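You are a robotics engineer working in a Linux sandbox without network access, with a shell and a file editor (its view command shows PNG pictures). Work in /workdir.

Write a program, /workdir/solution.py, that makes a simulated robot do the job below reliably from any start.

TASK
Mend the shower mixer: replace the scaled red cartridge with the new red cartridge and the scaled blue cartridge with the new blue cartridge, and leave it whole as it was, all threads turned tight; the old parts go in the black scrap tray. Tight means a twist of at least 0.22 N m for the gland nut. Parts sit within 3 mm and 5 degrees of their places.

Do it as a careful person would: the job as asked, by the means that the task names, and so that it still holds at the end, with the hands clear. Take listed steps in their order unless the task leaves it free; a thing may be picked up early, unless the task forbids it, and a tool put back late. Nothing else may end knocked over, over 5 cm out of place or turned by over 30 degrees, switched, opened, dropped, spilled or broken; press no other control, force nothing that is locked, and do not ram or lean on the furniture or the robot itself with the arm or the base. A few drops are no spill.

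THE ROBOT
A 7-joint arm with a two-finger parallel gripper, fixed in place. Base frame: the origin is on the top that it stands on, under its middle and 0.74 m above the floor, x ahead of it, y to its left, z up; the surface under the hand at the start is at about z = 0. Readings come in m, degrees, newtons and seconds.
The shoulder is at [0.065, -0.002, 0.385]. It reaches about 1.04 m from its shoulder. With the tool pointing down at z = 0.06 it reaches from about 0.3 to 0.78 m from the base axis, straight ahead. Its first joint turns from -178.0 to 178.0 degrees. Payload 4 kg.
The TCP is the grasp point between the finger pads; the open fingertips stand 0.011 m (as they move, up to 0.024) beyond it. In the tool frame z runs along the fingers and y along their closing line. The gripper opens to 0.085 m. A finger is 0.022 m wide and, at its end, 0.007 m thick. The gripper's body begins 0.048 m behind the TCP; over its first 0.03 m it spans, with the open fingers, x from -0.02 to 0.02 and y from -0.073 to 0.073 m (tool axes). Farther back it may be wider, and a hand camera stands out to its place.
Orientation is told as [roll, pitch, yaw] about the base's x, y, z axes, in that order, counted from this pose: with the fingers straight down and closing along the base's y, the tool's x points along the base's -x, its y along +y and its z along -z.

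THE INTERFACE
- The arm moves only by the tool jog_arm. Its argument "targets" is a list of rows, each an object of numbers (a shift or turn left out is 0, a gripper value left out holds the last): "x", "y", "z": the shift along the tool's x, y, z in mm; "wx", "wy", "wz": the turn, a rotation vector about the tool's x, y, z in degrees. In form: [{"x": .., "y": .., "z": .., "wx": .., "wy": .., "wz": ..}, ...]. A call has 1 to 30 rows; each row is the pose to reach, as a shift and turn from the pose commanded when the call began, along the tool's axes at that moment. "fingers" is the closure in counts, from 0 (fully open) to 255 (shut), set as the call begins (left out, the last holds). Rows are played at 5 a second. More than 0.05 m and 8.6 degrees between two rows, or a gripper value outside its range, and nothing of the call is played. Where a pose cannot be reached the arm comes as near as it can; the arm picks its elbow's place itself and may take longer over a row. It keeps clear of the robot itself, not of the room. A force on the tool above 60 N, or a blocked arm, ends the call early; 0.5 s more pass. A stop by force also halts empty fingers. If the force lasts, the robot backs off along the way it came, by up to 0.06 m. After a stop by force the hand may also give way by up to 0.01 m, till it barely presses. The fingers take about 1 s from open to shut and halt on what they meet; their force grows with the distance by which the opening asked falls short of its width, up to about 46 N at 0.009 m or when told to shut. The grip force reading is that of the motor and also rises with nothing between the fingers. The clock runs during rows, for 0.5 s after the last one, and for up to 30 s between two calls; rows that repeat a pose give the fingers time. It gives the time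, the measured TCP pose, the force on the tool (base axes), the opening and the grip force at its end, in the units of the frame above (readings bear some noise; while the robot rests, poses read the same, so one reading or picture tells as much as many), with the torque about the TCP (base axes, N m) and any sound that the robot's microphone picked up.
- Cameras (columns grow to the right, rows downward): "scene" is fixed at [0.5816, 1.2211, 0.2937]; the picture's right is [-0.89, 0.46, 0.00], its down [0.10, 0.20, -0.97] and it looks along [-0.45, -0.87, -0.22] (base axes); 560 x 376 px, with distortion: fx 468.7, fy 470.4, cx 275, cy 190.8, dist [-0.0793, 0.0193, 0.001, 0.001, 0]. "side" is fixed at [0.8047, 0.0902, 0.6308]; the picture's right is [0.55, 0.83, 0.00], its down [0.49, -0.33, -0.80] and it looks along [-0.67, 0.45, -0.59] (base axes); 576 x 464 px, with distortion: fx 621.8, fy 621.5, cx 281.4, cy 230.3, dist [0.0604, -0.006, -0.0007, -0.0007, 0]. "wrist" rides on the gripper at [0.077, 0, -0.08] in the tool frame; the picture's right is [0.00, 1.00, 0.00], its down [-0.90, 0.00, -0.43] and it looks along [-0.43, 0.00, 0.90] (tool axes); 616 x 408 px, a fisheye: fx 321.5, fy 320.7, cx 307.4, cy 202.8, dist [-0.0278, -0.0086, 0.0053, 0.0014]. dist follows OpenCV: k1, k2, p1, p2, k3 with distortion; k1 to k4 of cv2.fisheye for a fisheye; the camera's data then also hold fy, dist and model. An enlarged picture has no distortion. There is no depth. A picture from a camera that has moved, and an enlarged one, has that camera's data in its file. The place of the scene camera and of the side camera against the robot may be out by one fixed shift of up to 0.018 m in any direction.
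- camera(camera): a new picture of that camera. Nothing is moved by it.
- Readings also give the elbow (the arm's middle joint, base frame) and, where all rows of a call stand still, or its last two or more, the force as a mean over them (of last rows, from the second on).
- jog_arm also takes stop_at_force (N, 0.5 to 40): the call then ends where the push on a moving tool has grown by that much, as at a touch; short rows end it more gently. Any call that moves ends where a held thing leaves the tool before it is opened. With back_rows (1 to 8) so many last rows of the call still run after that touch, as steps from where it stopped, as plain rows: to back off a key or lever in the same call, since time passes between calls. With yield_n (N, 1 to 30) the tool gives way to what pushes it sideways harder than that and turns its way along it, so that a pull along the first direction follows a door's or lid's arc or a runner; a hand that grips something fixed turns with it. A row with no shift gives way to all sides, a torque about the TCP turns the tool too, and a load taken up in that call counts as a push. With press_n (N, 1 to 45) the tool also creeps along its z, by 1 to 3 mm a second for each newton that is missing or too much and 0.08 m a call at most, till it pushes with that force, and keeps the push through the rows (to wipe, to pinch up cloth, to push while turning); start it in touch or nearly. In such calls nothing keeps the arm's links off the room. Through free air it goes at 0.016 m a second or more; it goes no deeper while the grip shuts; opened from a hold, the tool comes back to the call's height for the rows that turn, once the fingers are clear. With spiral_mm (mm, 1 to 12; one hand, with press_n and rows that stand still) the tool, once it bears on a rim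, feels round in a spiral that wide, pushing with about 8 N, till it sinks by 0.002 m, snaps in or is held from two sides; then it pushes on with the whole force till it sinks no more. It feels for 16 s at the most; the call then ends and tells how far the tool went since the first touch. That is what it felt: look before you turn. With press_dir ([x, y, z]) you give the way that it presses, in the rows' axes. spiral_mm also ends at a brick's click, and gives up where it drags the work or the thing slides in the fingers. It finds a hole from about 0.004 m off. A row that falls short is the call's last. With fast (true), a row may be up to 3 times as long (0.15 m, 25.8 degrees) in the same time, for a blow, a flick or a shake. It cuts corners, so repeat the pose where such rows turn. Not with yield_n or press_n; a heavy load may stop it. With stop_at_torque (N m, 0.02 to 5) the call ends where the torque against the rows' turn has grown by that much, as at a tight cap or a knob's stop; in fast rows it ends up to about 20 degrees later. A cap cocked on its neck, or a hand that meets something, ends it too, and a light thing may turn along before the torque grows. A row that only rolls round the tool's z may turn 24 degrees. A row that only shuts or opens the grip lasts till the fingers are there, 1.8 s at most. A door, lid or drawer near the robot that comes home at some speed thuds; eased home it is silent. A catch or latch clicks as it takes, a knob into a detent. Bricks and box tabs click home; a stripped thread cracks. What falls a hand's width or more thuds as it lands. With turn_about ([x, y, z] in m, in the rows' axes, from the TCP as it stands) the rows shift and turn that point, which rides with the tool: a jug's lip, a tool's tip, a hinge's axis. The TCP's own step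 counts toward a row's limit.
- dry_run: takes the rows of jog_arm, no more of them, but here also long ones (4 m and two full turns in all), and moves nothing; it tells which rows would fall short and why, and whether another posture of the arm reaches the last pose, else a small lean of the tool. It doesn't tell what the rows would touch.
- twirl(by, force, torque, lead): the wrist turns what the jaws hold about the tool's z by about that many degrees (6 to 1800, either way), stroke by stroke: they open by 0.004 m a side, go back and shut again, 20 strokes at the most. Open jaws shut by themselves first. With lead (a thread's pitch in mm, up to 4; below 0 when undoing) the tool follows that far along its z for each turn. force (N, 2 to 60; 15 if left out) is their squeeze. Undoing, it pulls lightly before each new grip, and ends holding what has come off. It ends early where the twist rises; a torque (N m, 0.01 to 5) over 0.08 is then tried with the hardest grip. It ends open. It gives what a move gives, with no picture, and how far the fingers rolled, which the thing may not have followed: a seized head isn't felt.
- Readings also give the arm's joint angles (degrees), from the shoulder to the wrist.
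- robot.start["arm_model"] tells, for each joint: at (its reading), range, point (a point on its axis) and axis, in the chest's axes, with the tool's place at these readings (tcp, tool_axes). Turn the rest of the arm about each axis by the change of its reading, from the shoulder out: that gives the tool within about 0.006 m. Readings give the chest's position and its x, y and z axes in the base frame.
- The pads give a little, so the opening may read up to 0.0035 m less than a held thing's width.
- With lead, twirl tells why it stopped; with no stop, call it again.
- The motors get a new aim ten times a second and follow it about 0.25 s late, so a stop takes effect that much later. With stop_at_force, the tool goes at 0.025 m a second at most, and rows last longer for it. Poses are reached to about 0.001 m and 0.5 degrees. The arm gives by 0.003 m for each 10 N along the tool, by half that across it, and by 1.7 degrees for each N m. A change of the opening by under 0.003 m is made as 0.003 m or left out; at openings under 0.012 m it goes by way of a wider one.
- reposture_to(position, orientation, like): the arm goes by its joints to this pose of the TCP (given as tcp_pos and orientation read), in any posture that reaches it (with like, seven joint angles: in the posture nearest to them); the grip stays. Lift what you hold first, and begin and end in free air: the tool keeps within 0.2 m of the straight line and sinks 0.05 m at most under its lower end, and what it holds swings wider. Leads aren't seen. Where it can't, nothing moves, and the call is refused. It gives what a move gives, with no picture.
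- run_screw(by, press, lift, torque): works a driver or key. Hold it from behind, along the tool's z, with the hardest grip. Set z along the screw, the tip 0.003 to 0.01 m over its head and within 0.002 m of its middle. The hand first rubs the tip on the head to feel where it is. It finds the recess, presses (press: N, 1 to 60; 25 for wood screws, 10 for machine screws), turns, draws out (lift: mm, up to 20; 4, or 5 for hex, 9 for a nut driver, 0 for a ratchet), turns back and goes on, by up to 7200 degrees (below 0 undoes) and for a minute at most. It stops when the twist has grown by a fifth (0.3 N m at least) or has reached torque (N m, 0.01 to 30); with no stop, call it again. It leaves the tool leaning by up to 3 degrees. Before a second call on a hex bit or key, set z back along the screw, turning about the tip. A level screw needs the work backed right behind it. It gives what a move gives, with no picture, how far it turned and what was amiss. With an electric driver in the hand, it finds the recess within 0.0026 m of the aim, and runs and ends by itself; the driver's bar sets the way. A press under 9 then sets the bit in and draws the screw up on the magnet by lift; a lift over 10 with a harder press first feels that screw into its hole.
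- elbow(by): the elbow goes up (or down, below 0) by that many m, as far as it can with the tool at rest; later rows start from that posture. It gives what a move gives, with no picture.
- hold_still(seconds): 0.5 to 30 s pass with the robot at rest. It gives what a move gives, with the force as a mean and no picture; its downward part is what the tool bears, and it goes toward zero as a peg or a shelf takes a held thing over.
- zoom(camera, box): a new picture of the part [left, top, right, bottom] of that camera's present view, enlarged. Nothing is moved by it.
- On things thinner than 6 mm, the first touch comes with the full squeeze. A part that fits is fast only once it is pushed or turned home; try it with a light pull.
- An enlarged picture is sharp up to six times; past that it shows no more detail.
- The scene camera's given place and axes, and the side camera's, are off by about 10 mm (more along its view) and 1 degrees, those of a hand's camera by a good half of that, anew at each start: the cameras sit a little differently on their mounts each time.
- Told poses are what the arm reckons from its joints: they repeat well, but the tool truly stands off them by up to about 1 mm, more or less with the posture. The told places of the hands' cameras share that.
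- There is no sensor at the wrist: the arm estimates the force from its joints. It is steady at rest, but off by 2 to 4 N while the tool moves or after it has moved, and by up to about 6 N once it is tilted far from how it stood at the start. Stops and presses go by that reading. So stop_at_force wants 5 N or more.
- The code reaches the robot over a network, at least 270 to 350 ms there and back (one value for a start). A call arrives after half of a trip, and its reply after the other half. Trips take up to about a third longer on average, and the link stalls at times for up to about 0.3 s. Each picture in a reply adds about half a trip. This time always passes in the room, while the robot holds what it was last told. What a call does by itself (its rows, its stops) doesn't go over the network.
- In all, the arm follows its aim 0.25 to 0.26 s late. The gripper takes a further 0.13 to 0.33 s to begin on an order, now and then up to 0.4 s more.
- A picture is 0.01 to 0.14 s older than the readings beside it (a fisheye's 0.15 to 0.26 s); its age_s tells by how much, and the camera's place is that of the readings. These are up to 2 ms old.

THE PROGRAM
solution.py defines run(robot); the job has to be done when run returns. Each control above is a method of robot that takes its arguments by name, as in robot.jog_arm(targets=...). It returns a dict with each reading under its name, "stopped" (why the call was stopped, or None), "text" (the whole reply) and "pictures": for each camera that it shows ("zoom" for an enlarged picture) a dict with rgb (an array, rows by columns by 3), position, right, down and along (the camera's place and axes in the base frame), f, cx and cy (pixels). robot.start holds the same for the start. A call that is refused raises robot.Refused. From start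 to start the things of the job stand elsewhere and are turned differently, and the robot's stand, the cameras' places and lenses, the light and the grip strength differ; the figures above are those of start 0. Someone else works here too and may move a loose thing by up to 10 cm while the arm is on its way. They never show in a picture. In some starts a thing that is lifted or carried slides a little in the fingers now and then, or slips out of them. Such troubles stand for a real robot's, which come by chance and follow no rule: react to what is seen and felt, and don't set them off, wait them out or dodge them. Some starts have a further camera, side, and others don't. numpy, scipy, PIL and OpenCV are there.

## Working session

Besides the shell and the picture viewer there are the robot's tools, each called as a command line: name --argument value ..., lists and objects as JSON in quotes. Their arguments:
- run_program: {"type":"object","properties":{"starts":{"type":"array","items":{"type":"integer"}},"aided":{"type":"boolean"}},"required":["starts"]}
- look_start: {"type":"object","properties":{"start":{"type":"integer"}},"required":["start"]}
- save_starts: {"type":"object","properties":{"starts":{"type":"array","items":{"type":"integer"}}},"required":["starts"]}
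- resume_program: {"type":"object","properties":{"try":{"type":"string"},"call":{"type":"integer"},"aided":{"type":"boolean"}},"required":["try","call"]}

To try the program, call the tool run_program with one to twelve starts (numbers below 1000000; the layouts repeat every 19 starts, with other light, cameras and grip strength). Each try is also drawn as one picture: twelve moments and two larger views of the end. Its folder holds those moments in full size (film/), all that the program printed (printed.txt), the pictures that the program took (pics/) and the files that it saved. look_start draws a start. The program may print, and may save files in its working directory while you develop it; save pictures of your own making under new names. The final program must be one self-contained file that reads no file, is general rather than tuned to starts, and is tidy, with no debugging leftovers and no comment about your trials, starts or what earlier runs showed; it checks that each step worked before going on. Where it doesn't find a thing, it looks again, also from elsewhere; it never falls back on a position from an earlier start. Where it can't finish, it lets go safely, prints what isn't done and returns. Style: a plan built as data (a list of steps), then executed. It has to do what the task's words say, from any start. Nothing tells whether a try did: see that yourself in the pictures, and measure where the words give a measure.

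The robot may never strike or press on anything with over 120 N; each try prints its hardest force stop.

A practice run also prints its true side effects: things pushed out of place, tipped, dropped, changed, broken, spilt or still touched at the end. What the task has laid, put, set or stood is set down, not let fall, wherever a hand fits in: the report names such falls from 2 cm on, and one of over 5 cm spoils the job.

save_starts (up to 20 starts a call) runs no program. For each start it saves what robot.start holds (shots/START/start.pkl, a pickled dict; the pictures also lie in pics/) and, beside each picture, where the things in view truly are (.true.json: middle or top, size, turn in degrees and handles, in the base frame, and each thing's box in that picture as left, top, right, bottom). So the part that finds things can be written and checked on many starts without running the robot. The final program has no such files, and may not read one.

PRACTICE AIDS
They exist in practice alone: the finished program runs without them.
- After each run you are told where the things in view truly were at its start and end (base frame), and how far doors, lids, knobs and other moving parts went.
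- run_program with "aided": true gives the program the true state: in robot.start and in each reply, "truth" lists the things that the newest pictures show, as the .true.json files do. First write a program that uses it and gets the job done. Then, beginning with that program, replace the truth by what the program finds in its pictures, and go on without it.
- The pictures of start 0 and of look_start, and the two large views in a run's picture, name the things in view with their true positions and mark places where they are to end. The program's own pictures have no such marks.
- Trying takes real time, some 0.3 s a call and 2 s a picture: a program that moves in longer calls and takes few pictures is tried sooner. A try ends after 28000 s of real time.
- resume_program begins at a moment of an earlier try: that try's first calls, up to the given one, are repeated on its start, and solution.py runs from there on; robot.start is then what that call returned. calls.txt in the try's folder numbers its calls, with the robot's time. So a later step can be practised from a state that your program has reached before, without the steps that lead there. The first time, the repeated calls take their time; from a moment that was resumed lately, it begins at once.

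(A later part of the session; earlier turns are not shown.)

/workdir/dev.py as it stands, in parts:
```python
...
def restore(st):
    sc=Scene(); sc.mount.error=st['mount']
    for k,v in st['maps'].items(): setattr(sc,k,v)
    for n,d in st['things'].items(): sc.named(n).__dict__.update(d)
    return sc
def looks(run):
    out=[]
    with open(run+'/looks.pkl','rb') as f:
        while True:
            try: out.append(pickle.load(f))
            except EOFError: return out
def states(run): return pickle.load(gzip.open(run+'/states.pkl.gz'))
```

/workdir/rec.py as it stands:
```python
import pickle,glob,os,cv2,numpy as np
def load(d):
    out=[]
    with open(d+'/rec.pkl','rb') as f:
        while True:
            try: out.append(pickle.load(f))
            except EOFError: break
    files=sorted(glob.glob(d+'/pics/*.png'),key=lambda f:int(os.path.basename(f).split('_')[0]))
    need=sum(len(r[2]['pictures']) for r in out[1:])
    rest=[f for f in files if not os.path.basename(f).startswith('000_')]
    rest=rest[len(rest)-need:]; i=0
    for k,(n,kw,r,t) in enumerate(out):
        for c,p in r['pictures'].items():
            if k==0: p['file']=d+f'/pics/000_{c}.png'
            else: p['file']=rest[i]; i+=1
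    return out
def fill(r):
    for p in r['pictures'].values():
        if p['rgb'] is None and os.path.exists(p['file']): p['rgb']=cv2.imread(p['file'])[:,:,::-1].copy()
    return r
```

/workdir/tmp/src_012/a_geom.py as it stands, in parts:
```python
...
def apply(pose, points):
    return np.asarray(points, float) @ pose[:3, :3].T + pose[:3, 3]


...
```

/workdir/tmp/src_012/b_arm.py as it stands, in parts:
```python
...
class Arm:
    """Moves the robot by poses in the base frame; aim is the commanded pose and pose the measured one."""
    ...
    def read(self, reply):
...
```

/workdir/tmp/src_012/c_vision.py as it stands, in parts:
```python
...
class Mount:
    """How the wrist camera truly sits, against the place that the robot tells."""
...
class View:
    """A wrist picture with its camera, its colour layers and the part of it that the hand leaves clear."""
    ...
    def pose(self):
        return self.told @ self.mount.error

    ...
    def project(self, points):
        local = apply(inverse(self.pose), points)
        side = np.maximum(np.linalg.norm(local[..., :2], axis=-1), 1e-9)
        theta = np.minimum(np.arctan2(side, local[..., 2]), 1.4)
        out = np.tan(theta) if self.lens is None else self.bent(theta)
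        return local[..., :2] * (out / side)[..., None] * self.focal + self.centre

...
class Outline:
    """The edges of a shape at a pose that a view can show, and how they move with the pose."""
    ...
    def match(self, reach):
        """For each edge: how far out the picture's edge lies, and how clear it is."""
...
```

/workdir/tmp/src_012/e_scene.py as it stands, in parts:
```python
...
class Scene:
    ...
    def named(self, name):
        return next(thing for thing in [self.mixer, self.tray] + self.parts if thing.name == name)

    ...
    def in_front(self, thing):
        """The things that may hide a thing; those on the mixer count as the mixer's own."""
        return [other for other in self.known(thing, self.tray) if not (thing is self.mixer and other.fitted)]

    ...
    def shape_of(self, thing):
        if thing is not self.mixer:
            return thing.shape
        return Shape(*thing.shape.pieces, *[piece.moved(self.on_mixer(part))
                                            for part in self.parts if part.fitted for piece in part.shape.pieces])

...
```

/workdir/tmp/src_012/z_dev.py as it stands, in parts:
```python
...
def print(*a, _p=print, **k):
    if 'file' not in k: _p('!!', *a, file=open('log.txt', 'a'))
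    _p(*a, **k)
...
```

```bash
cd /workdir && cat src/c_vision.py; cat dev.py
```

```text
# ---------------------------------------------------------------- shapes and pictures

PLAIN, RED, BLUE, BRASS, DARK = range(5)


def polygon(corners, size=1.0, start=0.0):
    angles = np.radians(start + np.arange(corners) * 360 / corners)
    return size * np.c_[np.cos(angles), np.sin(angles)]


def rectangle(length, width, corner=0.0):
    centres = np.array([[1, 1], [-1, 1], [-1, -1], [1, -1]]) * (np.array([length, width]) / 2 - corner)
    arcs = [polygon(12, corner, 90 * k)[:4 if corner else 1] + centre for k, centre in enumerate(centres)]
    return np.vstack(arcs)


CIRCLE = polygon(32)


def level(outline, z):
    return np.c_[outline, np.full(len(outline), z)]


class Solid:
    """A convex body through a stack of outlines, with sample points along its edges."""

    def __init__(self, levels, paint=PLAIN, pose=np.eye(4), spacing=0.002, rims=None):
        rings = apply(pose, np.array(levels))
        ahead = np.roll(rings, -1, axis=1)
        count, flat = rings.shape[1], len(rings) == 1
        top = np.broadcast_to(pose[:3, 2], (1, count, 3))
        sides = unit(np.cross(ahead[:-1] - rings[:-1], rings[1:] - rings[:-1]))
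        faces = np.concatenate([top if flat else -top, sides, top])
        self.paint, self.corners = paint, rings.reshape(-1, 3)
        normals = np.vstack([faces[0, :1], sides.reshape(-1, 3), faces[-1, :1]])
        self.planes = None if flat else np.c_[normals, -(self.corners @ normals.T).max(axis=0)]
        edges = []
        for j, k in np.ndindex(len(rings), count):
            if rims is None or j in rims:
                outward = np.cross(ahead[j, k] - rings[j, k], top[0, 0]) if flat else faces[j, k] + faces[j + 1, k]
                edges.append((rings[j, k], ahead[j, k], faces[j, k], faces[j + 1, k], outward, 0))
            if j + 1 < len(rings):
                one, other = sides[j, k - 1], sides[j, k]
                edges.append((rings[j, k], rings[j + 1, k], one, other, one + other, count > 8))
        samples = []
        for a, b, one, other, outward, smooth in edges:
            pieces = max(1, round(np.linalg.norm(b - a) / spacing))
            samples += [np.r_[a + (b - a) * (i + 0.5) / pieces, unit(b - a), one, other, unit(outward),
                              smooth, paint, flat] for i in range(pieces)]
        self.samples = np.array(samples)

    def moved(self, pose):
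        other = copy.copy(self)
        other.corners = apply(pose, self.corners)
        other.samples = self.samples.copy()
        other.samples[:, :15] = (self.samples[:, :15].reshape(-1, 3) @ pose[:3, :3].T).reshape(-1, 15)
        other.samples[:, :3] += pose[:3, 3]
        other.planes = None if self.planes is None else self.planes @ inverse(pose)
        return other

    def hides(self, points, eye):
        near = points @ self.planes[:, :3].T + self.planes[:, 3] + 0.0003
        far = self.planes[:, :3] @ eye + self.planes[:, 3] + 0.0003
        crossing = near / np.where(near == far, 1e-12, near - far)
        enter = np.where(near > 0, crossing, 0).max(axis=1)
        leave = np.where(far > 0, crossing, 1).min(axis=1)
        return (enter < leave) & ~((near > 0) & (far > 0)).any(axis=1)


def lathe(profile, paint=PLAIN, pose=np.eye(4), **options):
    """A round solid from (radius, height) pairs; one pair alone makes a flat spot."""
    return Solid([level(CIRCLE * r, z) for r, z in profile], paint, pose, **options)


def prism(outline, bottom, top, paint=PLAIN, **options):
    return Solid([level(outline, bottom), level(outline, top)], paint, **options)


class Shape:
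    def __init__(self, *solids):
        self.pieces = solids
        self.solids = [solid for solid in solids if solid.planes is not None]
        self.samples = np.vstack([solid.samples for solid in solids])
        self.corners = np.vstack([solid.corners for solid in self.solids])

    def hides(self, pose, points, eye):
        """Which of the points this shape, at this pose, hides from the eye."""
        points, eye = apply(inverse(pose), points), apply(inverse(pose), eye)
        hidden = np.zeros(len(points), bool)
        rays = unit(points - eye)
        for solid in self.solids:
            middle = solid.corners.mean(axis=0)
            size = np.linalg.norm(solid.corners - middle, axis=1).max()
            close = ~hidden & (np.linalg.norm(np.cross(rays, middle - eye), axis=1) < size)
            if close.any():
                hidden[close] = solid.hides(points[close], eye)
        return hidden


def finger_hulls(gap):
    """Convex point sets, in the tool frame, that wrap the fingers and their links."""
    tip, pad = finger_reach(gap), gap / 2
    parts = [[(0.0118, pad - 0.0004, tip + 0.001), (0.0118, pad + 0.008, tip + 0.001),
              (0.0118, pad + 0.0145, tip - 0.018), (0.0118, pad - 0.0004, tip - 0.05),
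              (0.0118, pad + 0.018, tip - 0.05)],
             [(0.02, pad + 0.001, tip - 0.039), (0.02, pad + 0.03, tip - 0.038), (0.02, pad + 0.032, tip - 0.05),
              (0.02, 0.005, -0.075), (0.02, 0.074, -0.075)]]
    return [np.array([(x * front, y * side, z) for x, y, z in part for front in (-1, 1)])
            for part in parts for side in (-1, 1)]


class Mount:
    """How the wrist camera truly sits, against the place that the robot tells."""

    def __init__(self):
        self.error = np.eye(4)


class View:
    """A wrist picture with its camera, its colour layers and the part of it that the hand leaves clear."""

    def __init__(self, picture, hand, gap, mount):
        self.hand, self.gap, self.mount = hand, gap, mount
        self.told = shift(*picture["position"])
        self.told[:3, :3] = Rotation.from_matrix(
            np.column_stack([picture[axis] for axis in ("right", "down", "along")])).as_matrix()
        self.focal = np.array([picture["f"], picture.get("fy", picture["f"])])
        self.centre = np.array([picture["cx"], picture["cy"]])
        self.lens = np.array(picture["dist"], float) if picture.get("model") == "fisheye" else None
        rgb = cv2.GaussianBlur(picture["rgb"].astype(np.float32), (0, 0), 0.6)
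        r, g, b = np.moveaxis(rgb, 2, 0)
        self.rgb = rgb
        self.tints = np.dstack([np.minimum(r - g, r - 2 * g + b) / (r + 20), np.minimum(b - g, b - r) / (b + 20),
                                (np.minimum(r, g) - b) / (g + 20), -np.log(rgb.max(axis=2) + 10)])
        self.grain = float(np.median(np.linalg.norm(rgb[:, 2:] - rgb[:, :-2], axis=2)))
        self.mask_hand()

    def cover(self, bodies):
        """The pixels that convex sets of points cover."""
        mask = np.zeros(self.rgb.shape[:2], np.uint8)
        for points in bodies:
            cv2.fillConvexPoly(mask, cv2.convexHull(self.project(points).round().astype(np.int32)), 1)
        return mask > 0

    def mask_hand(self):
        ahead = self.rays(np.dstack(np.indices(self.rgb.shape[:2])[::-1])) @ self.pose[:3, 2] > 0.5
        fingers = self.cover(apply(self.hand, between(hull)) for hull in finger_hulls(self.gap))
        self.clear = ndimage.binary_erosion(ahead & ~fingers, iterations=2)

    @property
    def pose(self):
        return self.told @ self.mount.error

    @property
    def eye(self):
        return self.pose[:3, 3]

    def bent(self, theta):
        return theta * np.polyval(np.r_[self.lens[::-1], 1.0], theta ** 2)

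    def project(self, points):
        local = apply(inverse(self.pose), points)
        side = np.maximum(np.linalg.norm(local[..., :2], axis=-1), 1e-9)
        theta = np.minimum(np.arctan2(side, local[..., 2]), 1.4)
        out = np.tan(theta) if self.lens is None else self.bent(theta)
        return local[..., :2] * (out / side)[..., None] * self.focal + self.centre

    def rays(self, pixels):
        flat = (np.asarray(pixels, float) - self.centre) / self.focal
        out = np.maximum(np.linalg.norm(flat, axis=-1), 1e-9)
        table = np.linspace(0, 1.4, 300)
        theta = np.arctan(out) if self.lens is None else np.interp(out, self.bent(table), table)
        local = np.concatenate([flat * (np.sin(theta) / out)[..., None], np.cos(theta)[..., None]], axis=-1)
        return local @ self.pose[:3, :3].T

    def ground(self, pixels, z):
        """Where the rays through these pixels come down to a height."""
        rays = self.rays(pixels)
        return self.eye + rays * ((z - self.eye[2]) / np.minimum(rays[..., 2:], -0.05))

    def shows(self, pixels):
        height, width = self.clear.shape
        pixels = np.round(pixels).astype(int)
        return self.clear[np.clip(pixels[..., 1], 0, height - 1), np.clip(pixels[..., 0], 0, width - 1)]

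    def blobs(self, mask):
        """The middle and the solid angle of each patch of a mask."""
        _, _, stats, middles = cv2.connectedComponentsWithStats((mask & self.clear).astype(np.uint8))
        return [(middle, area / self.focal.prod()) for middle, area in zip(middles[1:], stats[1:, 4]) if area >= 8]

    @staticmethod
    def sample(layer, pixels):
        grid = pixels.astype(np.float32).reshape(len(pixels), -1, 2)
        values = cv2.remap(layer, grid, None, cv2.INTER_LINEAR, borderMode=cv2.BORDER_REPLICATE)
        return values.reshape(pixels.shape[:-1] + layer.shape[2:])

    def contrast(self, pixels, normals, paints, width):
        """For edges by places: the step in colour across each, and how well it suits the paint inside."""
        across = width * normals[:, None]
        inner, outer = self.sample(self.rgb, pixels - across), self.sample(self.rgb, pixels + across)
        step = np.linalg.norm(inner - outer, axis=-1)
        suits = np.clip((step - 1.5 * self.grain) / (0.015 * (inner + outer).sum(axis=-1) + 4), 0, 1)
        layer = np.maximum(paints - 1, 0)[:, None, None]
        inner, outer = (np.take_along_axis(self.sample(self.tints, pixels + side * 1.3 * across), layer, 2)[..., 0]
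                        for side in (-1, 1))
        coloured = np.clip((inner - outer) / 0.12, 0, 1) * np.clip((inner - 0.03) / 0.09, 0, 1)
        gates = [1.0, coloured, coloured, np.clip((inner - 0.2) / 0.3, 0.1, 1), np.clip((inner - outer) / 0.25, 0, 1)]
        return step, suits * np.choose(paints[:, None], gates) * self.shows(pixels)


class Outline:
    """The edges of a shape at a pose that a view can show, and how they move with the pose."""

    def __init__(self, view, shape, pose, frame, others=()):
        samples = shape.samples
        sight = apply(inverse(pose), view.eye) - samples[:, :3]
        one, other = ((sight * samples[:, k:k + 3]).sum(axis=1) > 0 for k in (6, 9))
        border = (one != other) | ((samples[:, 17] > 0) & one)
        keep = border | (one & (samples[:, 15] == 0) & ~np.isin(samples[:, 16], (RED, BLUE, DARK)))
        keep[keep] = view.shows(view.project(apply(pose, samples[keep, :3])))
        for body, place in [(shape, pose)] + [(thing.shape, thing.pose) for thing in others]:
            keep[keep] = ~body.hides(place, apply(pose, samples[keep, :3]), view.eye)
        samples = samples[keep]
        points = apply(pose, samples[:, :3])
        self.view, self.paints = view, samples[:, 16].astype(int)
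        self.pixels = view.project(points)
        slopes = np.stack([view.project(points + 1e-4 * axis) - self.pixels for axis in np.eye(3)], axis=2) / 1e-4
        along, outward = (np.einsum("nij,nj->ni", slopes, samples[:, k:k + 3] @ pose[:3, :3].T) for k in (3, 12))
        self.normals = unit(along[:, ::-1] * [1, -1])
        self.normals *= np.where((self.normals * outward).sum(axis=1) < 0, -1, 1)[:, None]
        swings = np.radians(np.cross(frame[:3, :3].T[None], (points - frame[:3, 3])[:, None])).transpose(0, 2, 1)
        self.motion = np.concatenate([slopes @ frame[:3, :3], slopes @ swings], axis=2)

    def __len__(self):
        return len(self.pixels)

    def scan(self, steps, width):
        """For each small change of the pose, how well some of the edges then lie on the picture's."""
        some = np.linspace(0, len(self) - 1, min(len(self), 150)).astype(int)
        pixels = self.pixels[some, None] + np.einsum("nij,mj->nmi", self.motion[some], steps)
        return self.view.contrast(pixels, self.normals[some], self.paints[some], width)[1].mean(axis=0)

    def match(self, reach):
        """For each edge: how far out the picture's edge lies, and how clear it is."""
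        offsets = np.arange(-reach - 0.5, reach + 0.6, 0.5)
        pixels = self.pixels[:, None] + offsets[:, None] * self.normals[:, None]
        step, suits = self.view.contrast(pixels, self.normals, self.paints, 1.0)
        before, here, after = step[:, :-2], step[:, 1:-1], step[:, 2:]
        suits = suits[:, 1:-1] * ((here >= before) & (here > after))
        best = (suits * here ** 0.3 / (1 + (offsets[1:-1] / reach) ** 2)).argmax(axis=1)
        before, here, after, suits = (a[np.arange(len(self)), best] for a in (before, here, after, suits))
        fraction = np.clip((after - before) / np.maximum(2 * here - before - after, 1e-6) / 4, -0.25, 0.25)
        return offsets[best + 1] + fraction, suits


class Fit:
    """The pose near a guess that lays a shape's edges on those in the views.

    The pose may change along and about the frame's axes by about the spread (m and degrees)."""

    def __init__(self, shape, pose, frame, spread, views, others=(), reaches=(5, 3, 2, 2)):
        self.pose, self.score, self.count, self.certainty = pose, 0.0, 0, np.zeros((6, 6))
        prior = np.diag(1 / np.maximum(spread, 1e-7) ** 2)
        change = np.zeros(6)
        for reach in reaches:
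            outlines = [Outline(view, shape, self.pose, frame, others) for view in views]
            outlines = [outline for outline in outlines if len(outline) >= 10]
            if not outlines:
                self.score = 0.0
                return
            misses, suits = np.hstack([outline.match(reach) for outline in outlines])
            slopes = np.vstack([np.einsum("ni,nij->nj", o.normals, o.motion) for o in outlines])
            step = np.zeros(6)
            for softness in (0.6, 0.35, 0.25, 0.25):
                weights = suits / (1 + ((misses - slopes @ step) / (softness * reach)) ** 2) ** 2
                self.certainty = slopes.T * weights @ slopes
                step = np.linalg.solve(self.certainty + prior, slopes.T @ (weights * misses) - prior @ change)
            change += step
            self.pose = frame @ twist(change) @ inverse(frame) @ pose
            self.count = len(misses)
            self.score = float((suits * np.exp(-(misses - slopes @ step) ** 2 / 2)).mean())

    @property
    def good(self):
        return self.score > 0.4 and self.count >= 30

    @property
    def weight(self):
        return self.score * min(1, self.count / 100) ** 0.5


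def search(shape, guesses, span, view, others=(), keep=3, plane=np.eye(4)):
    """Slides each guessed pose by up to span along a plane's x and y, and gives the likeliest places."""
    found = []
    for pose in guesses:
        outline = Outline(view, shape, pose, plane, others)
        if len(outline) < 10:
            continue
        pixel = 1 / np.linalg.norm(outline.motion[:, :, :2], axis=1).max(axis=1).mean()
        width = max(1.2, span / pixel / 14)
        count = int(span / (1.3 * width * pixel)) + 1
        line = np.arange(-count, count + 1) * 1.3 * width * pixel
        steps = np.array([(x, y, 0, 0, 0, 0) for x in line for y in line])
        scores = outline.scan(steps, width)
        found.append((scores.max(), shift(*plane[:3, :3] @ steps[scores.argmax(), :3]) @ pose))
    return [pose for _, pose in sorted(found, key=lambda pair: -pair[0])[:keep]]


import numpy as np,time,glob,sys
exec(''.join(open(f).read() for f in sorted(glob.glob('src/[a-h]_*.py'))),globals())
import rec; np.set_printoptions(suppress=True,linewidth=160)
def views(run,mount):
    R=rec.load(run); a=Arm.__new__(Arm); a.heard=""; out=[]; truth=[]
    for n,kw,r,t in R:
        if 'tcp_pos' in r: a.read(r)
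        for c,p in r['pictures'].items():
            if c in('wrist','zoom'):
                rec.fill(r); v=View(p,a.pose.copy(),a.gap,mount); v.file=p['file']
                if c=='wrist': truth=r.get('truth',[])
                v.truth=truth; v.zoom=c=='zoom'; out.append(v)
    return out
def draw(v,items,scale=2,fits=()):
    im=cv2.resize(v.rgb[:,:,::-1].astype(np.uint8),None,fx=scale,fy=scale,interpolation=cv2.INTER_CUBIC)
    cs,_=cv2.findContours(v.clear.astype(np.uint8),cv2.RETR_LIST,cv2.CHAIN_APPROX_NONE)
    cv2.drawContours(im,[(c*scale).astype(np.int32) for c in cs],-1,(255,0,255),1)
    for t in items:
        o=Outline(v,t.shape,t.pose,t.pose,[x for x in items if x is not t and not isinstance(x,Tray)])
        if len(o)==0: continue
        m,s=o.match(2)
        for p,mm,ss in zip(o.pixels,m,s):
            q=(p+.5)*scale-.5
            cv2.circle(im,(int(q[0]*16),int(q[1]*16)),12,(0,255,0) if ss>.5 and abs(mm)<1 else (0,255,255) if ss>.5 else (0,0,255),-1,cv2.LINE_AA,4)
    return im
def groundmap(sc):
    im=np.zeros(CELLS+(3,),np.uint8); im[sc.paper]=(160,160,160); im[sc.wooden]=(40,60,90); im[sc.bare]=(60,160,60); im[sc.tall]=(255,255,255)
    for t in sc.known():
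        for s in t.shape.solids:
            i,j=cell_of(apply(t.pose,s.corners)); cv2.fillConvexPoly(im,cv2.convexHull(np.c_[j,i].astype(np.int32)),(0,140,255))
    return im[::-1,::-1].copy()
def tr(truth,name):
    for t in truth:
        if name in t['name']: return t
def fmt(p): return f"{np.round(p[:3,3]*1000,1)} yaw {heading(p[:3,0] if p[2,2]>.9 else p[:3,2]):.1f} tilt {angle(p[:3,2],UP):.1f}"
import gzip,pickle
def restore(st):
    sc=Scene(); sc.mount.error=st['mount']
    for k,v in st['maps'].items(): setattr(sc,k,v)
    for n,d in st['things'].items(): sc.named(n).__dict__.update(d)
    return sc
def looks(run):
    out=[]
    with open(run+'/looks.pkl','rb') as f:
        while True:
            try: out.append(pickle.load(f))
            except EOFError: return out
def states(run): return pickle.load(gzip.open(run+'/states.pkl.gz'))
```

```bash
cd /workdir && cat rec.py && ls runs/012_start114/pics | head -5 && cat > dv.py <<'E'
from dev import *
import os
class Run:
    """Lazy access to the views and scene states of a recorded try."""
    def __init__(s, name):
        s.dir = name if os.path.isdir(name) else glob.glob(f'runs/*{name}')[-1]
        s.R = rec.load(s.dir); s.L = {l['n']: l for l in looks(s.dir)}
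    def scene(s, n):
        k = max(k for k in s.L if k <= n); sc = restore(copy.deepcopy(s.L[k]))
        sts = [st for _, _, st in states(s.dir) if st['n'] <= n]
        for m, v in sts[-1]['maps'].items():
            if m != 'table_colour': setattr(sc, m, v)
        return sc
    def view(s, n, mount):
        a = Arm.__new__(Arm); a.heard = ''
        for k in range(n, -1, -1):
            if 'tcp_pos' in s.R[k][2]: a.read(s.R[k][2]); break
        r = s.R[n][2]; rec.fill(r); p = r['pictures'].get('zoom') or r['pictures']['wrist']
        v = View(p, a.pose.copy(), a.gap, mount); v.truth = r.get('truth', []); v.file = p['file']
        return v
def crop(v, im, things, scale, pad=40):
    px = v.project(np.vstack([apply(t.pose, t.shape.corners) for t in things]))
    lo = np.maximum(px.min(0) - pad, 0).astype(int) * scale; hi = (px.max(0) + pad).astype(int) * scale
    return im[lo[1]:hi[1], lo[0]:hi[0]]
def panel(v, sc, thing, scale=4, pad=25):
    raw = cv2.resize(v.rgb[:, :, ::-1].astype(np.uint8), None, fx=scale, fy=scale, interpolation=cv2.INTER_CUBIC)
    im = raw.copy(); o = Outline(v, sc.shape_of(thing), thing.pose, thing.pose, sc.in_front(thing))
    if len(o):
        m, s = o.match(2)
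        for p, mm, ss in zip(o.pixels, m, s):
            q = (p + .5) * scale - .5
            cv2.circle(im, (int(q[0]*16), int(q[1]*16)), 24, (0,255,0) if ss>.5 and abs(mm)<1 else (0,255,255) if ss>.5 else (0,0,255), -1, cv2.LINE_AA, 4)
    return np.vstack([crop(v, x, [thing], scale, pad) for x in (raw, im)])
def row(ims, path='tmp/m.png'):
    h = max(i.shape[0] for i in ims)
    out = np.hstack([np.pad(i, ((0, h - i.shape[0]), (0, 6), (0, 0))) for i in ims])
    if path: cv2.imwrite(path, out)
    return out
E
python3 - <<'E'
from dv import *
r=Run('012_start114'); sc=r.scene(246); t=sc.named('new blue cartridge')
row([panel(r.view(n,sc.mount),sc,t) for n in (246,249,252,255)])
E
```

```text
import pickle,glob,os,cv2,numpy as np
def load(d):
    out=[]
    with open(d+'/rec.pkl','rb') as f:
        while True:
            try: out.append(pickle.load(f))
            except EOFError: break
    files=sorted(glob.glob(d+'/pics/*.png'),key=lambda f:int(os.path.basename(f).split('_')[0]))
    need=sum(len(r[2]['pictures']) for r in out[1:])
    rest=[f for f in files if not os.path.basename(f).startswith('000_')]
    rest=rest[len(rest)-need:]; i=0
    for k,(n,kw,r,t) in enumerate(out):
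        for c,p in r['pictures'].items():
            if k==0: p['file']=d+f'/pics/000_{c}.png'
            else: p['file']=rest[i]; i+=1
    return out
def fill(r):
    for p in r['pictures'].values():
        if p['rgb'] is None and os.path.exists(p['file']): p['rgb']=cv2.imread(p['file'])[:,:,::-1].copy()
    return r
000_scene.json
000_scene.png
000_side.json
000_side.png
000_wrist.json
```

View /workdir/tmp/m.png

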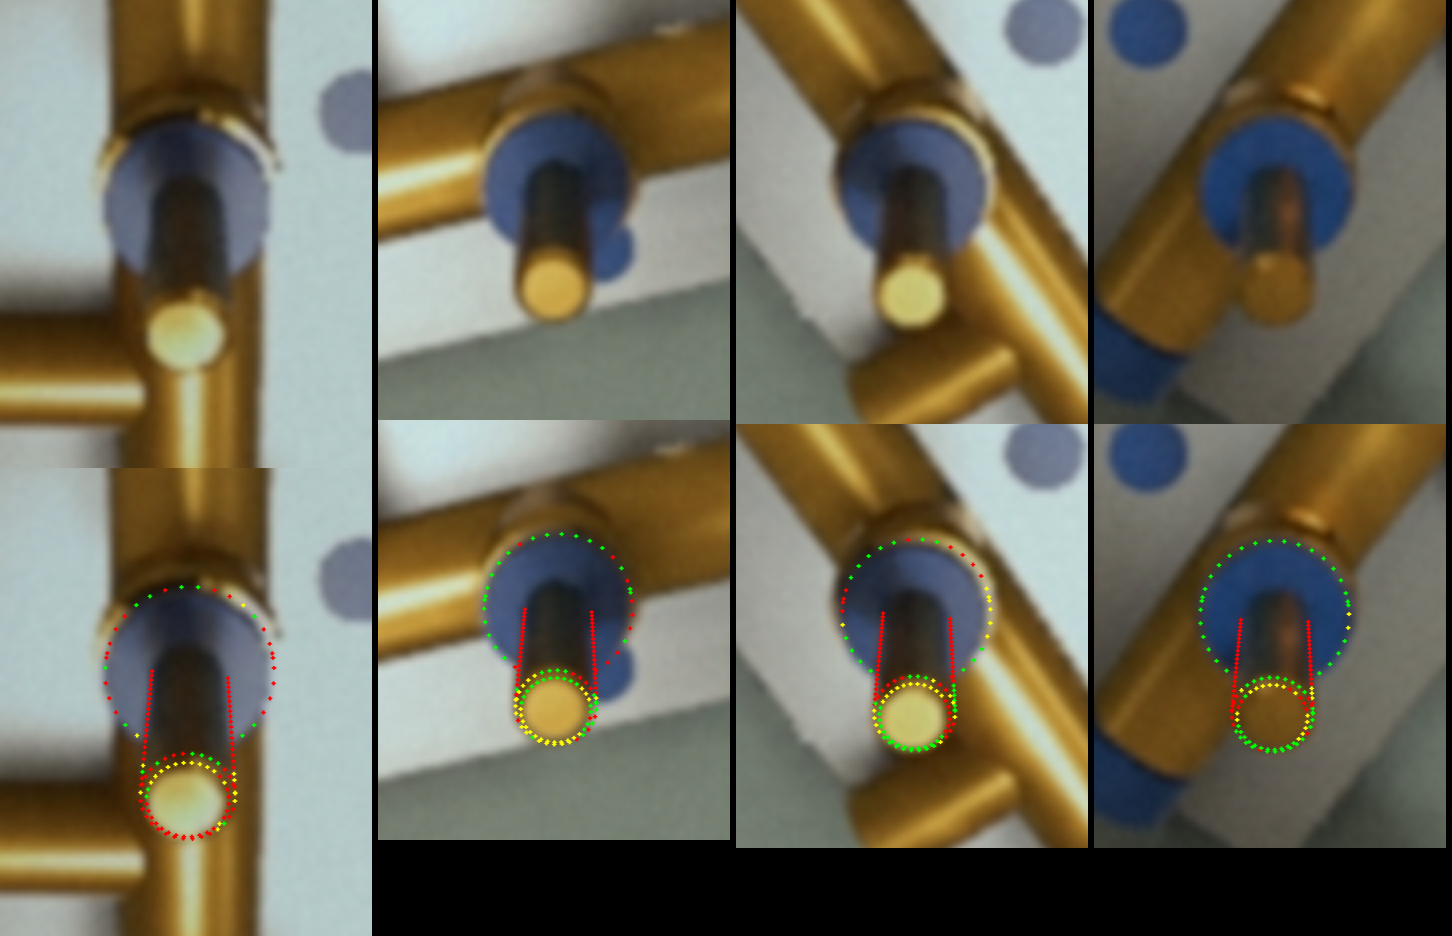

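```bash
cd /workdir && awk '/== fit red gland/,0' runs/012_start117/log.txt | head -24 | cut -c1-260; echo; awk '/== fit red gland/,0' runs/012_start123/log.txt | head -24 | cut -c1-260; echo;  awk '/== fit blue gland/,0' runs/012_start125/log.txt | head -14 | cut -c1-260
```

```text
== fit red gland nut #126 t380.8 real1182
  look #128 t384.4 p[132.0, 352.0, 168.0] roll12 lean0
    track #128 red gland nut: s0.40 n153 [131.2, 352.4, 0.0] y120.0 t0.0 d[-0.6, -0.4, -0.1] r[-0.0, -0.0, -0.3] err [-0.8, -0.6, 0.0] cpu0
  look #130 t387.8 p[134.0, 362.0, 200.0] roll110 lean0
  look #132 t391.3 p[134.0, 362.0, 200.0] roll0 lean0
  look #134 t395.4 p[134.0, 362.0, 200.0] roll-110 lean0
    settle #134 red gland nut: s0.19 n345 [224.3, 474.4, 49.4] y93.3 t0.1  err [-16.7, -98.6, 0.4] cpu1
    pin_down #134 red gland nut: s0.38 n481 [131.9, 352.7, 0.2] y60.2 t0.0  err [-0.1, -0.3, 0.2] cpu5
  EXAMINED red gland nut False False  [{'centre': [0.132, 0.353, 0.011], 'yaw': -120.0, 'tilt': 0}, {'centre': [0.241, 0.573, 0.06], 'yaw': 80.0, 'tilt': 0}]
  look #137 t407.0 p[133.0, 414.0, 360.0] roll0 lean0
    discover red gland nut: none cpu0
  look #139 t410.0 p[330.0, 322.0, 361.0] roll0 lean0
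    discover #139 red gland nut: s0.56 n175 [131.1, 352.6, 0.0] y-0.0 t0.0  err [-0.9, -0.4, 0.0] cpu1
  look #141 t415.0 p[134.0, 362.0, 200.0] roll-110 lean0
  look #143 t418.5 p[133.0, 362.0, 200.0] roll0 lean0
  look #146 t424.7 p[133.0, 363.0, 200.0] roll110 lean0
    settle #146 red gland nut: s0.19 n341 [223.9, 473.4, 49.0] y83.1 t0.1  err [-17.1, -99.7, 0.0] cpu1
    pin_down #146 red gland nut: s0.39 n481 [131.9, 352.8, 0.1] y60.4 t0.0  err [-0.1, -0.2, 0.1] cpu5
  EXAMINED red gland nut False False  [{'centre': [0.132, 0.353, 0.011], 'yaw': -120.0, 'tilt': 0}, {'centre': [0.241, 0.573, 0.06], 'yaw': 80.0, 'tilt': 0}]
  look #148 t434.9 p[159.0, 561.0, 360.0] roll0 lean22
    discover #148 red gland nut: s0.56 n175 [131.4, 352.2, 0.0] y0.3 t0.0  err [-0.6, -0.8, 0.0] cpu1
  look #151 t441.6 p[134.0, 363.0, 199.0] roll110 lean0
  look #153 t445.0 p[134.0, 363.0, 200.0] roll0 lean0
  look #155 t449.1 p[134.0, 363.0, 200.0] roll-110 lean0

== fit red gland nut #116 t341.4 real1068
  look #118 t345.5 p[238.0, 309.0, 169.0] roll30 lean0
    track #118 red gland nut: s0.36 n153 [237.5, 307.7, 0.0] y60.6 t0.0 d[-0.4, -0.4, -0.2] r[-0.0, -0.0, 0.3] err [-0.5, -0.3, 0.0] cpu0
  look #120 t349.6 p[245.0, 320.0, 200.0] roll-110 lean0
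  look #122 t353.1 p[245.0, 320.0, 200.0] roll0 lean0
  look #125 t359.4 p[245.0, 320.0, 200.0] roll110 lean0
    settle #125 red gland nut: s0.26 n408 [305.6, 415.0, 49.0] y39.4 t0.0  err [-35.4, -91.0, -0.0] cpu1
    pin_down #125 red gland nut: s0.50 n481 [237.8, 308.1, -0.2] y0.3 t0.0  err [-0.2, 0.1, -0.2] cpu5
  EXAMINED red gland nut True False [237.8, 308.1, -0.2] y0.3 t0.0 [{'centre': [0.238, 0.308, 0.011], 'yaw': -180.0, 'tilt': 0}, {'centre': [0.341, 0.506, 0.06], 'yaw': 70.0, 'tilt': 0}]
  look #127 t368.4 p[237.0, 308.0, 169.0] roll31 lean0
    track #127 red gland nut: s0.34 n153 [237.3, 308.0, -0.0] y2.3 t0.0 d[-0.5, -0.1, 0.1] r[0.0, -0.0, 2.0] err [-0.7, 0.0, -0.0] cpu0
  look #129 t371.7 p[245.0, 320.0, 200.0] roll110 lean0
  look #131 t375.5 p[244.0, 321.0, 200.0] roll0 lean0
  look #134 t381.9 p[245.0, 321.0, 200.0] roll-110 lean0
    settle #134 red gland nut: s0.26 n424 [304.9, 412.8, 48.8] y75.6 t0.1  err [-36.1, -93.2, -0.2] cpu2
    pin_down #134 red gland nut: s0.49 n481 [237.7, 307.9, -0.1] y-119.7 t0.0  err [-0.3, -0.1, -0.1] cpu7
  EXAMINED red gland nut True False [237.7, 307.9, -0.1] y-119.7 t0.0 [{'centre': [0.238, 0.308, 0.011], 'yaw': -180.0, 'tilt': 0}, {'centre': [0.341, 0.506, 0.06], 'yaw': 70.0, 'tilt': 0}]
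  look #136 t395.0 p[238.0, 308.0, 168.0] roll30 lean0
    track #136 red gland nut: s0.37 n153 [237.4, 308.0, 0.0] y-119.3 t0.0 d[-0.3, 0.1, 0.2] r[-0.0, -0.0, 0.3] err [-0.6, -0.0, 0.0] cpu0
  look #139 t401.4 p[245.0, 320.0, 200.0] roll110 lean0
  look #141 t405.1 p[245.0, 320.0, 200.0] roll0 lean0
  look #144 t410.8 p[245.0, 321.0, 200.0] roll-110 lean0
    settle #144 red gland nut: s0.25 n386 [305.7, 412.2, 48.7] y55.3 t0.1  err [-35.3, -93.9, -0.3] cpu1
    pin_down #144 red gland nut: s0.50 n481 [237.8, 308.0, -0.3] y0.3 t0.0  err [-0.2, 0.0, -0.3] cpu8

== fit blue gland nut #253 t758.8 real2447
  look #255 t792.0 p[87.0, 352.0, 168.0] roll79 lean0
    track #255 blue gland nut: s0.33 n153 [86.7, 352.0, -0.0] y135.0 t0.0 d[0.0, -0.1, -0.1] r[-0.0, -0.0, -0.2] err [-0.3, -1.0, -0.0] cpu0
  look #257 t795.0 p[88.0, 368.0, 319.0] roll110 lean0
  look #259 t799.0 p[89.0, 369.0, 319.0] roll0 lean0
  look #261 t803.1 p[88.0, 369.0, 320.0] roll-110 lean0
    settle #261 blue gland nut: s0.24 n293 [161.3, 587.4, 47.7] y58.4 t0.1  err [3.3, 97.4, -1.3] cpu2
    pin_down #261 blue gland nut: s0.43 n426 [82.0, 354.0, -3.6] y-46.3 t12.6  err [-2.8, 0.1, -3.8] cpu3
  EXAMINED blue gland nut True False [82.0, 354.0, -3.6] y-46.3 t12.6 [{'centre': [0.158, 0.49, 0.06], 'yaw': -115.0, 'tilt': 0}, {'centre': [0.087, 0.353, 0.011], 'yaw': -105.0, 'tilt': 0}]
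!! fit blue gland nut: there is no way to take the blue gland nut
  feel #262 [88.0, 368.9, 320.0] -> False p[88.1, 368.8, 319.9] roll-110 lean0.2 F[0.4, 0.4, -0.6] Tz0.05 gap0.0853
!! fit blue gland nut: there is no way to take the blue gland nut
  feel #263 [88.0, 368.9, 320.0] -> False p[88.1, 368.8, 319.9] roll-110 lean0.2 F[0.7, 0.2, -0.6] Tz0.06 gap0.0853
!! fit blue gland nut: there is no way to take the blue gland nut
```

```bash
cd /workdir && awk '/== tighten blue gland/,0' runs/012_start116/log.txt | head -16 | cut -c1-260; echo; awk '/== fit blue gland/,0' runs/012_start130/log.txt | head -40 | cut -c1-260
```

```text
== tighten blue gland nut #244 t698.0 real2186
  look #247 t705.1 p[418.0, 424.0, 169.0] roll117 lean0
    track #247 mixer: s0.60 n728 [461.6, 449.4, -0.3] y-148.7 t0.1 d[0.6, -0.4, -0.0] r[-0.0, -0.0, -0.0] err [0.6, -0.6, -0.3] cpu0
    settle #247 blue gland nut: s0.34 n134 [418.9, 423.3, 54.8] y-104.0 t0.1 d[-0.0, -0.1, 0.0] r[-0.0, 0.0, -0.5] err [0.9, -0.7, -0.2] cpu1
  look #249 t708.9 p[419.0, 424.0, 200.0] roll110 lean0
  look #252 t714.5 p[420.0, 423.0, 200.0] roll0 lean0
  look #255 t720.8 p[419.0, 424.0, 200.0] roll-110 lean0
    settle #255 blue gland nut: s0.27 n428 [418.9, 422.9, 49.1] y-169.5 t0.1  err [0.9, -1.1, -5.9] cpu1
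    pin_down blue gland nut: none cpu0
  EXAMINED blue gland nut False False  [{'centre': [0.503, 0.476, 0.06], 'yaw': -10.0, 'tilt': 0}, {'centre': [0.418, 0.424, 0.066], 'yaw': 16.0, 'tilt': 0}]
  look #257 t725.6 p[395.0, 461.0, 360.0] roll-0 lean22
    discover blue gland nut: none cpu0
  look #259 t728.4 p[329.0, 322.0, 360.0] roll-0 lean0
    discover blue gland nut: none cpu0
  look #261 t732.0 p[628.0, 444.0, 359.0] roll-0 lean35
    discover blue gland nut: none cpu0

== fit blue gland nut #239 t712.5 real2302
  look #241 t715.9 p[314.0, 577.0, 169.0] roll-96 lean0
    track #241 blue gland nut: s0.57 n153 [313.4, 577.0, 0.1] y-119.9 t0.0 d[0.2, -0.1, -0.1] r[-0.0, -0.0, 0.0] err [0.4, -0.0, 0.1] cpu0
  feel #242 [313.4, 577.0, 25.1] -> False p[313.1, 576.6, 24.9] roll-96 lean0.1 F[-0.2, -0.4, 0.8] Tz0.1 gap0.0552
  feel #244 [313.4, 577.0, 169.8] -> False p[313.4, 576.0, 169.7] roll-96 lean0.1 F[-0.4, 0.9, -2.6] Tz0.09 gap0.0388
  look #246 t734.6 p[317.0, 484.0, 170.0] roll-90 lean0
    track #246 mixer: s0.48 n557 [393.5, 471.9, -0.0] y-177.9 t0.0 d[0.1, -0.1, 0.3] r[-0.1, -0.0, -0.1] err [-0.5, -0.1, -0.0] cpu0
    in_hand #247 blue gland nut: s0.61 n100 [316.1, 484.5, 144.8] y-117.8 t0.2 d[-0.5, 0.7, 0.2] r[-0.1, -0.2, -0.0] err [0.1, 0.5, 0.8] cpu1
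  feel #249 [344.0, 469.4, 122.6] -> False p[344.1, 468.3, 122.2] roll-86 lean0.2 F[0.1, -0.2, 0.8] Tz0.24 gap0.0388
  feel #250 [344.0, 469.4, 74.6] -> True p[344.1, 469.8, 80.3] roll-87 lean0.2 F[-2.2, -0.4, 1.3] Tz0.16 gap0.0388
  look #254 t750.3 p[344.0, 470.0, 169.0] roll-87 lean0
    track #254 mixer: s0.48 n762 [393.1, 471.9, -0.4] y-177.8 t0.0 d[-0.3, 0.0, -0.4] r[-0.0, 0.0, 0.1] err [-0.9, -0.1, -0.4] cpu0
    settle #254 blue gland nut: s0.61 n136 [343.1, 470.0, 54.6] y-117.2 t0.0 d[-0.1, 0.0, 0.0] r[0.0, 0.0, 0.6] err [-0.9, 0.0, -0.4] cpu1
== tighten blue gland nut #254 t750.3 real2432
  look #257 t760.6 p[342.0, 470.0, 169.0] roll154 lean0
    track #257 mixer: s0.55 n841 [393.5, 471.9, -0.4] y-177.9 t0.1 d[0.4, -0.0, -0.1] r[0.0, 0.0, -0.1] err [-0.5, -0.1, -0.4] cpu0
    settle #257 blue gland nut: s0.28 n135 [344.0, 470.2, 54.6] y-119.7 t0.1 d[0.5, 0.1, -0.0] r[-0.0, -0.0, -2.4] err [0.0, 0.2, -0.4] cpu1
  look #259 t764.9 p[344.0, 471.0, 200.0] roll110 lean0
  look #262 t771.0 p[344.0, 470.0, 200.0] roll-0 lean0
  look #265 t777.7 p[344.0, 470.0, 200.0] roll-110 lean0
    settle #265 blue gland nut: s0.41 n469 [343.7, 470.3, 56.9] y-179.7 t0.1  err [-0.3, 0.3, 1.9] cpu1
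    pin_down blue gland nut: none cpu0
  EXAMINED blue gland nut True True [343.7, 470.3, 56.9] y-179.7 t0.1 [{'centre': [0.444, 0.474, 0.06], 'yaw': -24.0, 'tilt': 0}, {'centre': [0.344, 0.47, 0.066], 'yaw': 2.0, 'tilt': 0}]
  look #268 t788.4 p[343.0, 470.0, 169.0] roll152 lean0
    track #268 mixer: s0.56 n847 [393.4, 471.9, -0.6] y-177.8 t0.1 d[-0.2, 0.1, 0.0] r[0.1, -0.1, 0.0] err [-0.7, -0.2, -0.6] cpu0
    settle #268 blue gland nut: s0.36 n137 [343.0, 470.1, 56.8] y-178.3 t0.1 d[-0.4, -0.1, -0.0] r[-0.0, -0.0, 1.4] err [-1.0, 0.1, 1.8] cpu1
  look #270 t792.2 p[343.0, 470.0, 200.0] roll110 lean0
  look #272 t795.9 p[343.0, 470.0, 200.0] roll-0 lean0
  look #275 t802.3 p[344.0, 470.0, 200.0] roll-110 lean0
    settle #275 blue gland nut: s0.36 n459 [343.9, 469.8, 51.8] y-176.8 t0.0  err [-0.1, -0.2, -3.2] cpu1
    pin_down blue gland nut: none cpu0
  EXAMINED blue gland nut False False  [{'centre': [0.444, 0.474, 0.06], 'yaw': -24.0, 'tilt': 0}, {'centre': [0.344, 0.47, 0.066], 'yaw': 2.0, 'tilt': 0}]
  look #278 t810.2 p[395.0, 462.0, 360.0] roll-0 lean22
    discover blue gland nut: none cpu0
  look #280 t813.1 p[330.0, 322.0, 360.0] roll-0 lean0
    discover blue gland nut: none cpu0
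  look #282 t816.8 p[397.0, 636.0, 360.0] roll0 lean35
    discover blue gland nut: none cpu0
  look #284 t820.2 p[159.0, 561.0, 360.0] roll0 lean22
    discover blue gland nut: none cpu0
```

```bash
cd /workdir && python3 - <<'E'
from dv import *
ims=[]
for run,n,name in (('012_start117',128,'red gland nut'),('012_start123',118,'red gland nut'),('012_start125',255,'blue gland nut'),('012_start116',247,'blue gland nut'),('012_start130',257,'blue gland nut')):
    r=Run(run); sc=r.scene(n); t=sc.named(name)
    ims.append(panel(r.view(n,sc.mount),sc,t,scale=3,pad=15))
row(ims)
E
```

```text
(no output)
```

View /workdir/tmp/m.png

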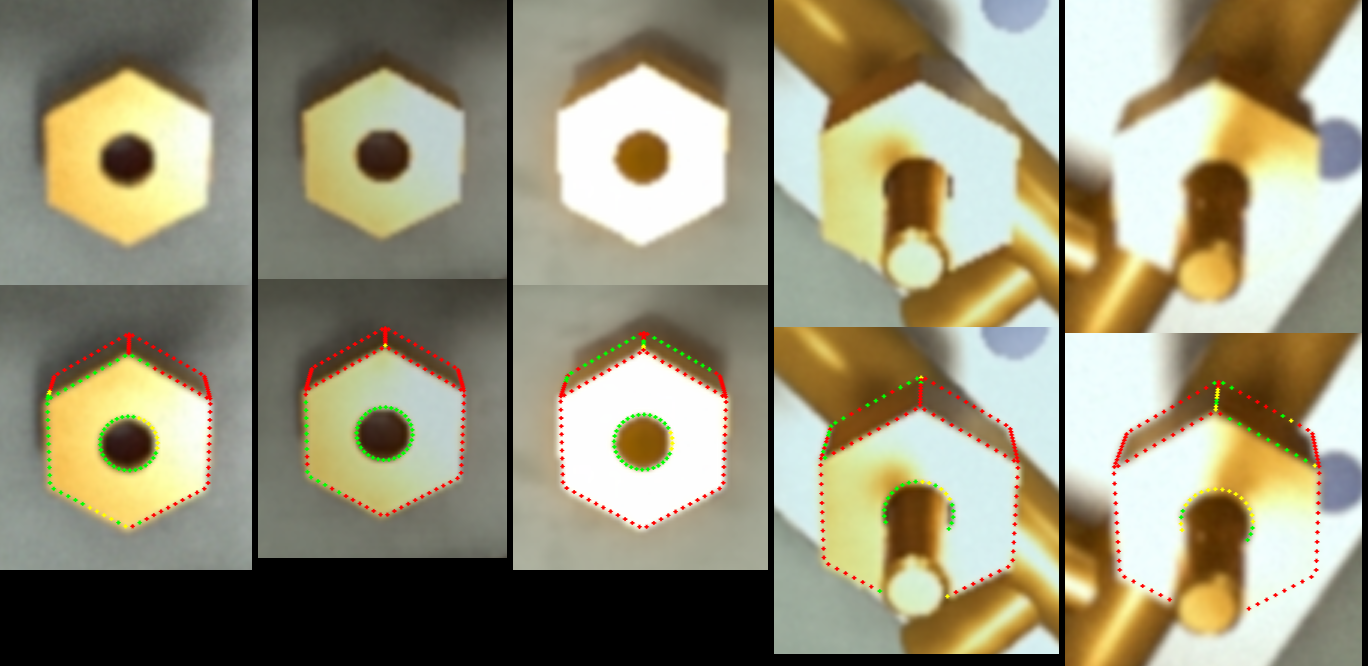

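```bash
cd /workdir && python3 - <<'E'
from dv import *
r=Run('012_start130')
v=r.view(257,Mount())
for t in v.truth: print(t)
print(len(r.L))
E
for s in runs/012_*; do grep -h -E "^    (track|settle|in_hand)" $s/log.txt; done | sed -E 's/^ +([a-z_]+) #[0-9]+ ([a-z ]+): s([0-9.]+) n([0-9]+).*/\1|\2|\3|\4/' | sed -E 's/red |blue //' | python3 -c "
import sys,collections,numpy as np
D=collections.defaultdict(list)
for l in sys.stdin:
    a=l.strip().split('|')
    if len(a)==4: D[a[0],a[1]].append((float(a[2]),int(a[3])))
for k,v in sorted(D.items()):
    v=np.array(v); print(k,len(v),np.percentile(v[:,0],[0,5,25,50,95]).round(2),v[:,1].min())
"
```

```text
{'name': 'shower mixer body', 'centre': [0.394, 0.472, 0.03], 'size': [0.24, 0.1, 0.06], 'yaw': -178.0, 'tilt': 0, 'foot_top_z': [0.0, 0.06]}
{'name': 'new red cartridge', 'centre': [0.444, 0.474, 0.075], 'size': [0.027, 0.027, 0.07], 'yaw': -26.0, 'tilt': 0, 'foot_top_z': [0.04, 0.11]}
{'name': 'new blue cartridge', 'centre': [0.344, 0.47, 0.075], 'size': [0.027, 0.027, 0.07], 'yaw': 46.0, 'tilt': 0, 'foot_top_z': [0.04, 0.11]}
{'name': 'cover plate', 'centre': [0.388, 0.337, 0.005], 'size': [0.19, 0.056, 0.01], 'yaw': -180.0, 'tilt': 0, 'foot_top_z': [0.0, 0.01]}
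{'name': 'gland nut', 'centre': [0.444, 0.474, 0.06], 'size': [0.039, 0.045, 0.022], 'yaw': -24.0, 'tilt': 0, 'foot_top_z': [0.049, 0.071]}
{'name': 'red topped handle', 'centre': [0.387, 0.593, 0.018], 'size': [0.042, 0.042, 0.036], 'yaw': -150.0, 'tilt': 0, 'foot_top_z': [0.0, 0.036]}
{'name': 'gland nut', 'centre': [0.344, 0.47, 0.066], 'size': [0.039, 0.045, 0.022], 'yaw': 2.0, 'tilt': 0, 'foot_top_z': [0.055, 0.077]}
{'name': 'blue topped handle', 'centre': [0.223, 0.577, 0.018], 'size': [0.042, 0.042, 0.036], 'yaw': -150.0, 'tilt': 0, 'foot_top_z': [0.0, 0.036]}
{'name': 'scaled red cartridge', 'centre': [0.174, 0.425, 0.039], 'size': [0.027, 0.027, 0.07], 'yaw': -153.0, 'tilt': 0, 'foot_top_z': [0.004, 0.074]}
{'name': 'scaled blue cartridge', 'centre': [0.126, 0.419, 0.039], 'size': [0.027, 0.027, 0.07], 'yaw': -142.0, 'tilt': 0, 'foot_top_z': [0.004, 0.074]}
{'name': 'black scrap tray', 'top': [0.15, 0.422, 0.004], 'size': [0.116, 0.096], 'yaw': -174.0}
{'name': 'scrap tray', 'centre': [0.15, 0.422, 0.014], 'size': [0.13, 0.11, 0.028], 'yaw': -174.0, 'tilt': 0, 'foot_top_z': [0.0, 0.028]}
{'name': 'cartridge board', 'centre': [0.664, 0.416, 0.01], 'size': [0.22, 0.28, 0.02], 'yaw': 170.0, 'tilt': 0, 'foot_top_z': [0.0, 0.02]}
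{'name': 'mixer leaflet', 'centre': [0.391, 0.096, 0.133], 'size': [0.42, 0.193, 0.265], 'yaw': 169.0, 'tilt': 0, 'foot_top_z': [0.0, 0.265]}
159
('in_hand', 'cover plate') 18 [0.72 0.73 0.83 0.84 0.86] 173.0
('in_hand', 'gland nut') 44 [0.58 0.6  0.68 0.74 0.83] 98.0
('in_hand', 'handle') 36 [0.68 0.7  0.8  0.85 0.91] 122.0
('in_hand', 'new cartridge') 22 [0.34 0.37 0.43 0.46 0.51] 32.0
('in_hand', 'scaled cartridge') 23 [0.52 0.54 0.6  0.65 0.76] 33.0
('settle', 'cover plate') 26 [0.7  0.7  0.74 0.76 0.85] 132.0
('settle', 'gland nut') 184 [0.12 0.19 0.24 0.34 0.71] 133.0
('settle', 'handle') 50 [0.67 0.7  0.74 0.78 0.85] 210.0
('settle', 'new cartridge') 32 [0.   0.03 0.36 0.42 0.53] 0.0
('settle', 'scaled cartridge') 28 [0.   0.   0.67 0.71 0.79] 0.0
('track', 'cover plate') 18 [0.86 0.86 0.9  0.94 0.96] 252.0
('track', 'gland nut') 91 [0.21 0.34 0.36 0.37 0.64] 153.0
('track', 'handle') 36 [0.56 0.65 0.73 0.76 0.82] 218.0
('track', 'mixer') 267 [0.1  0.53 0.62 0.68 0.82] 310.0
('track', 'new cartridge') 24 [0.36 0.46 0.5  0.56 0.63] 139.0
('track', 'scaled cartridge') 34 [0.   0.   0.77 0.8  0.88] 0.0
('track', 'scrap tray') 29 [0.68 0.74 0.78 0.82 0.94] 50.0
```

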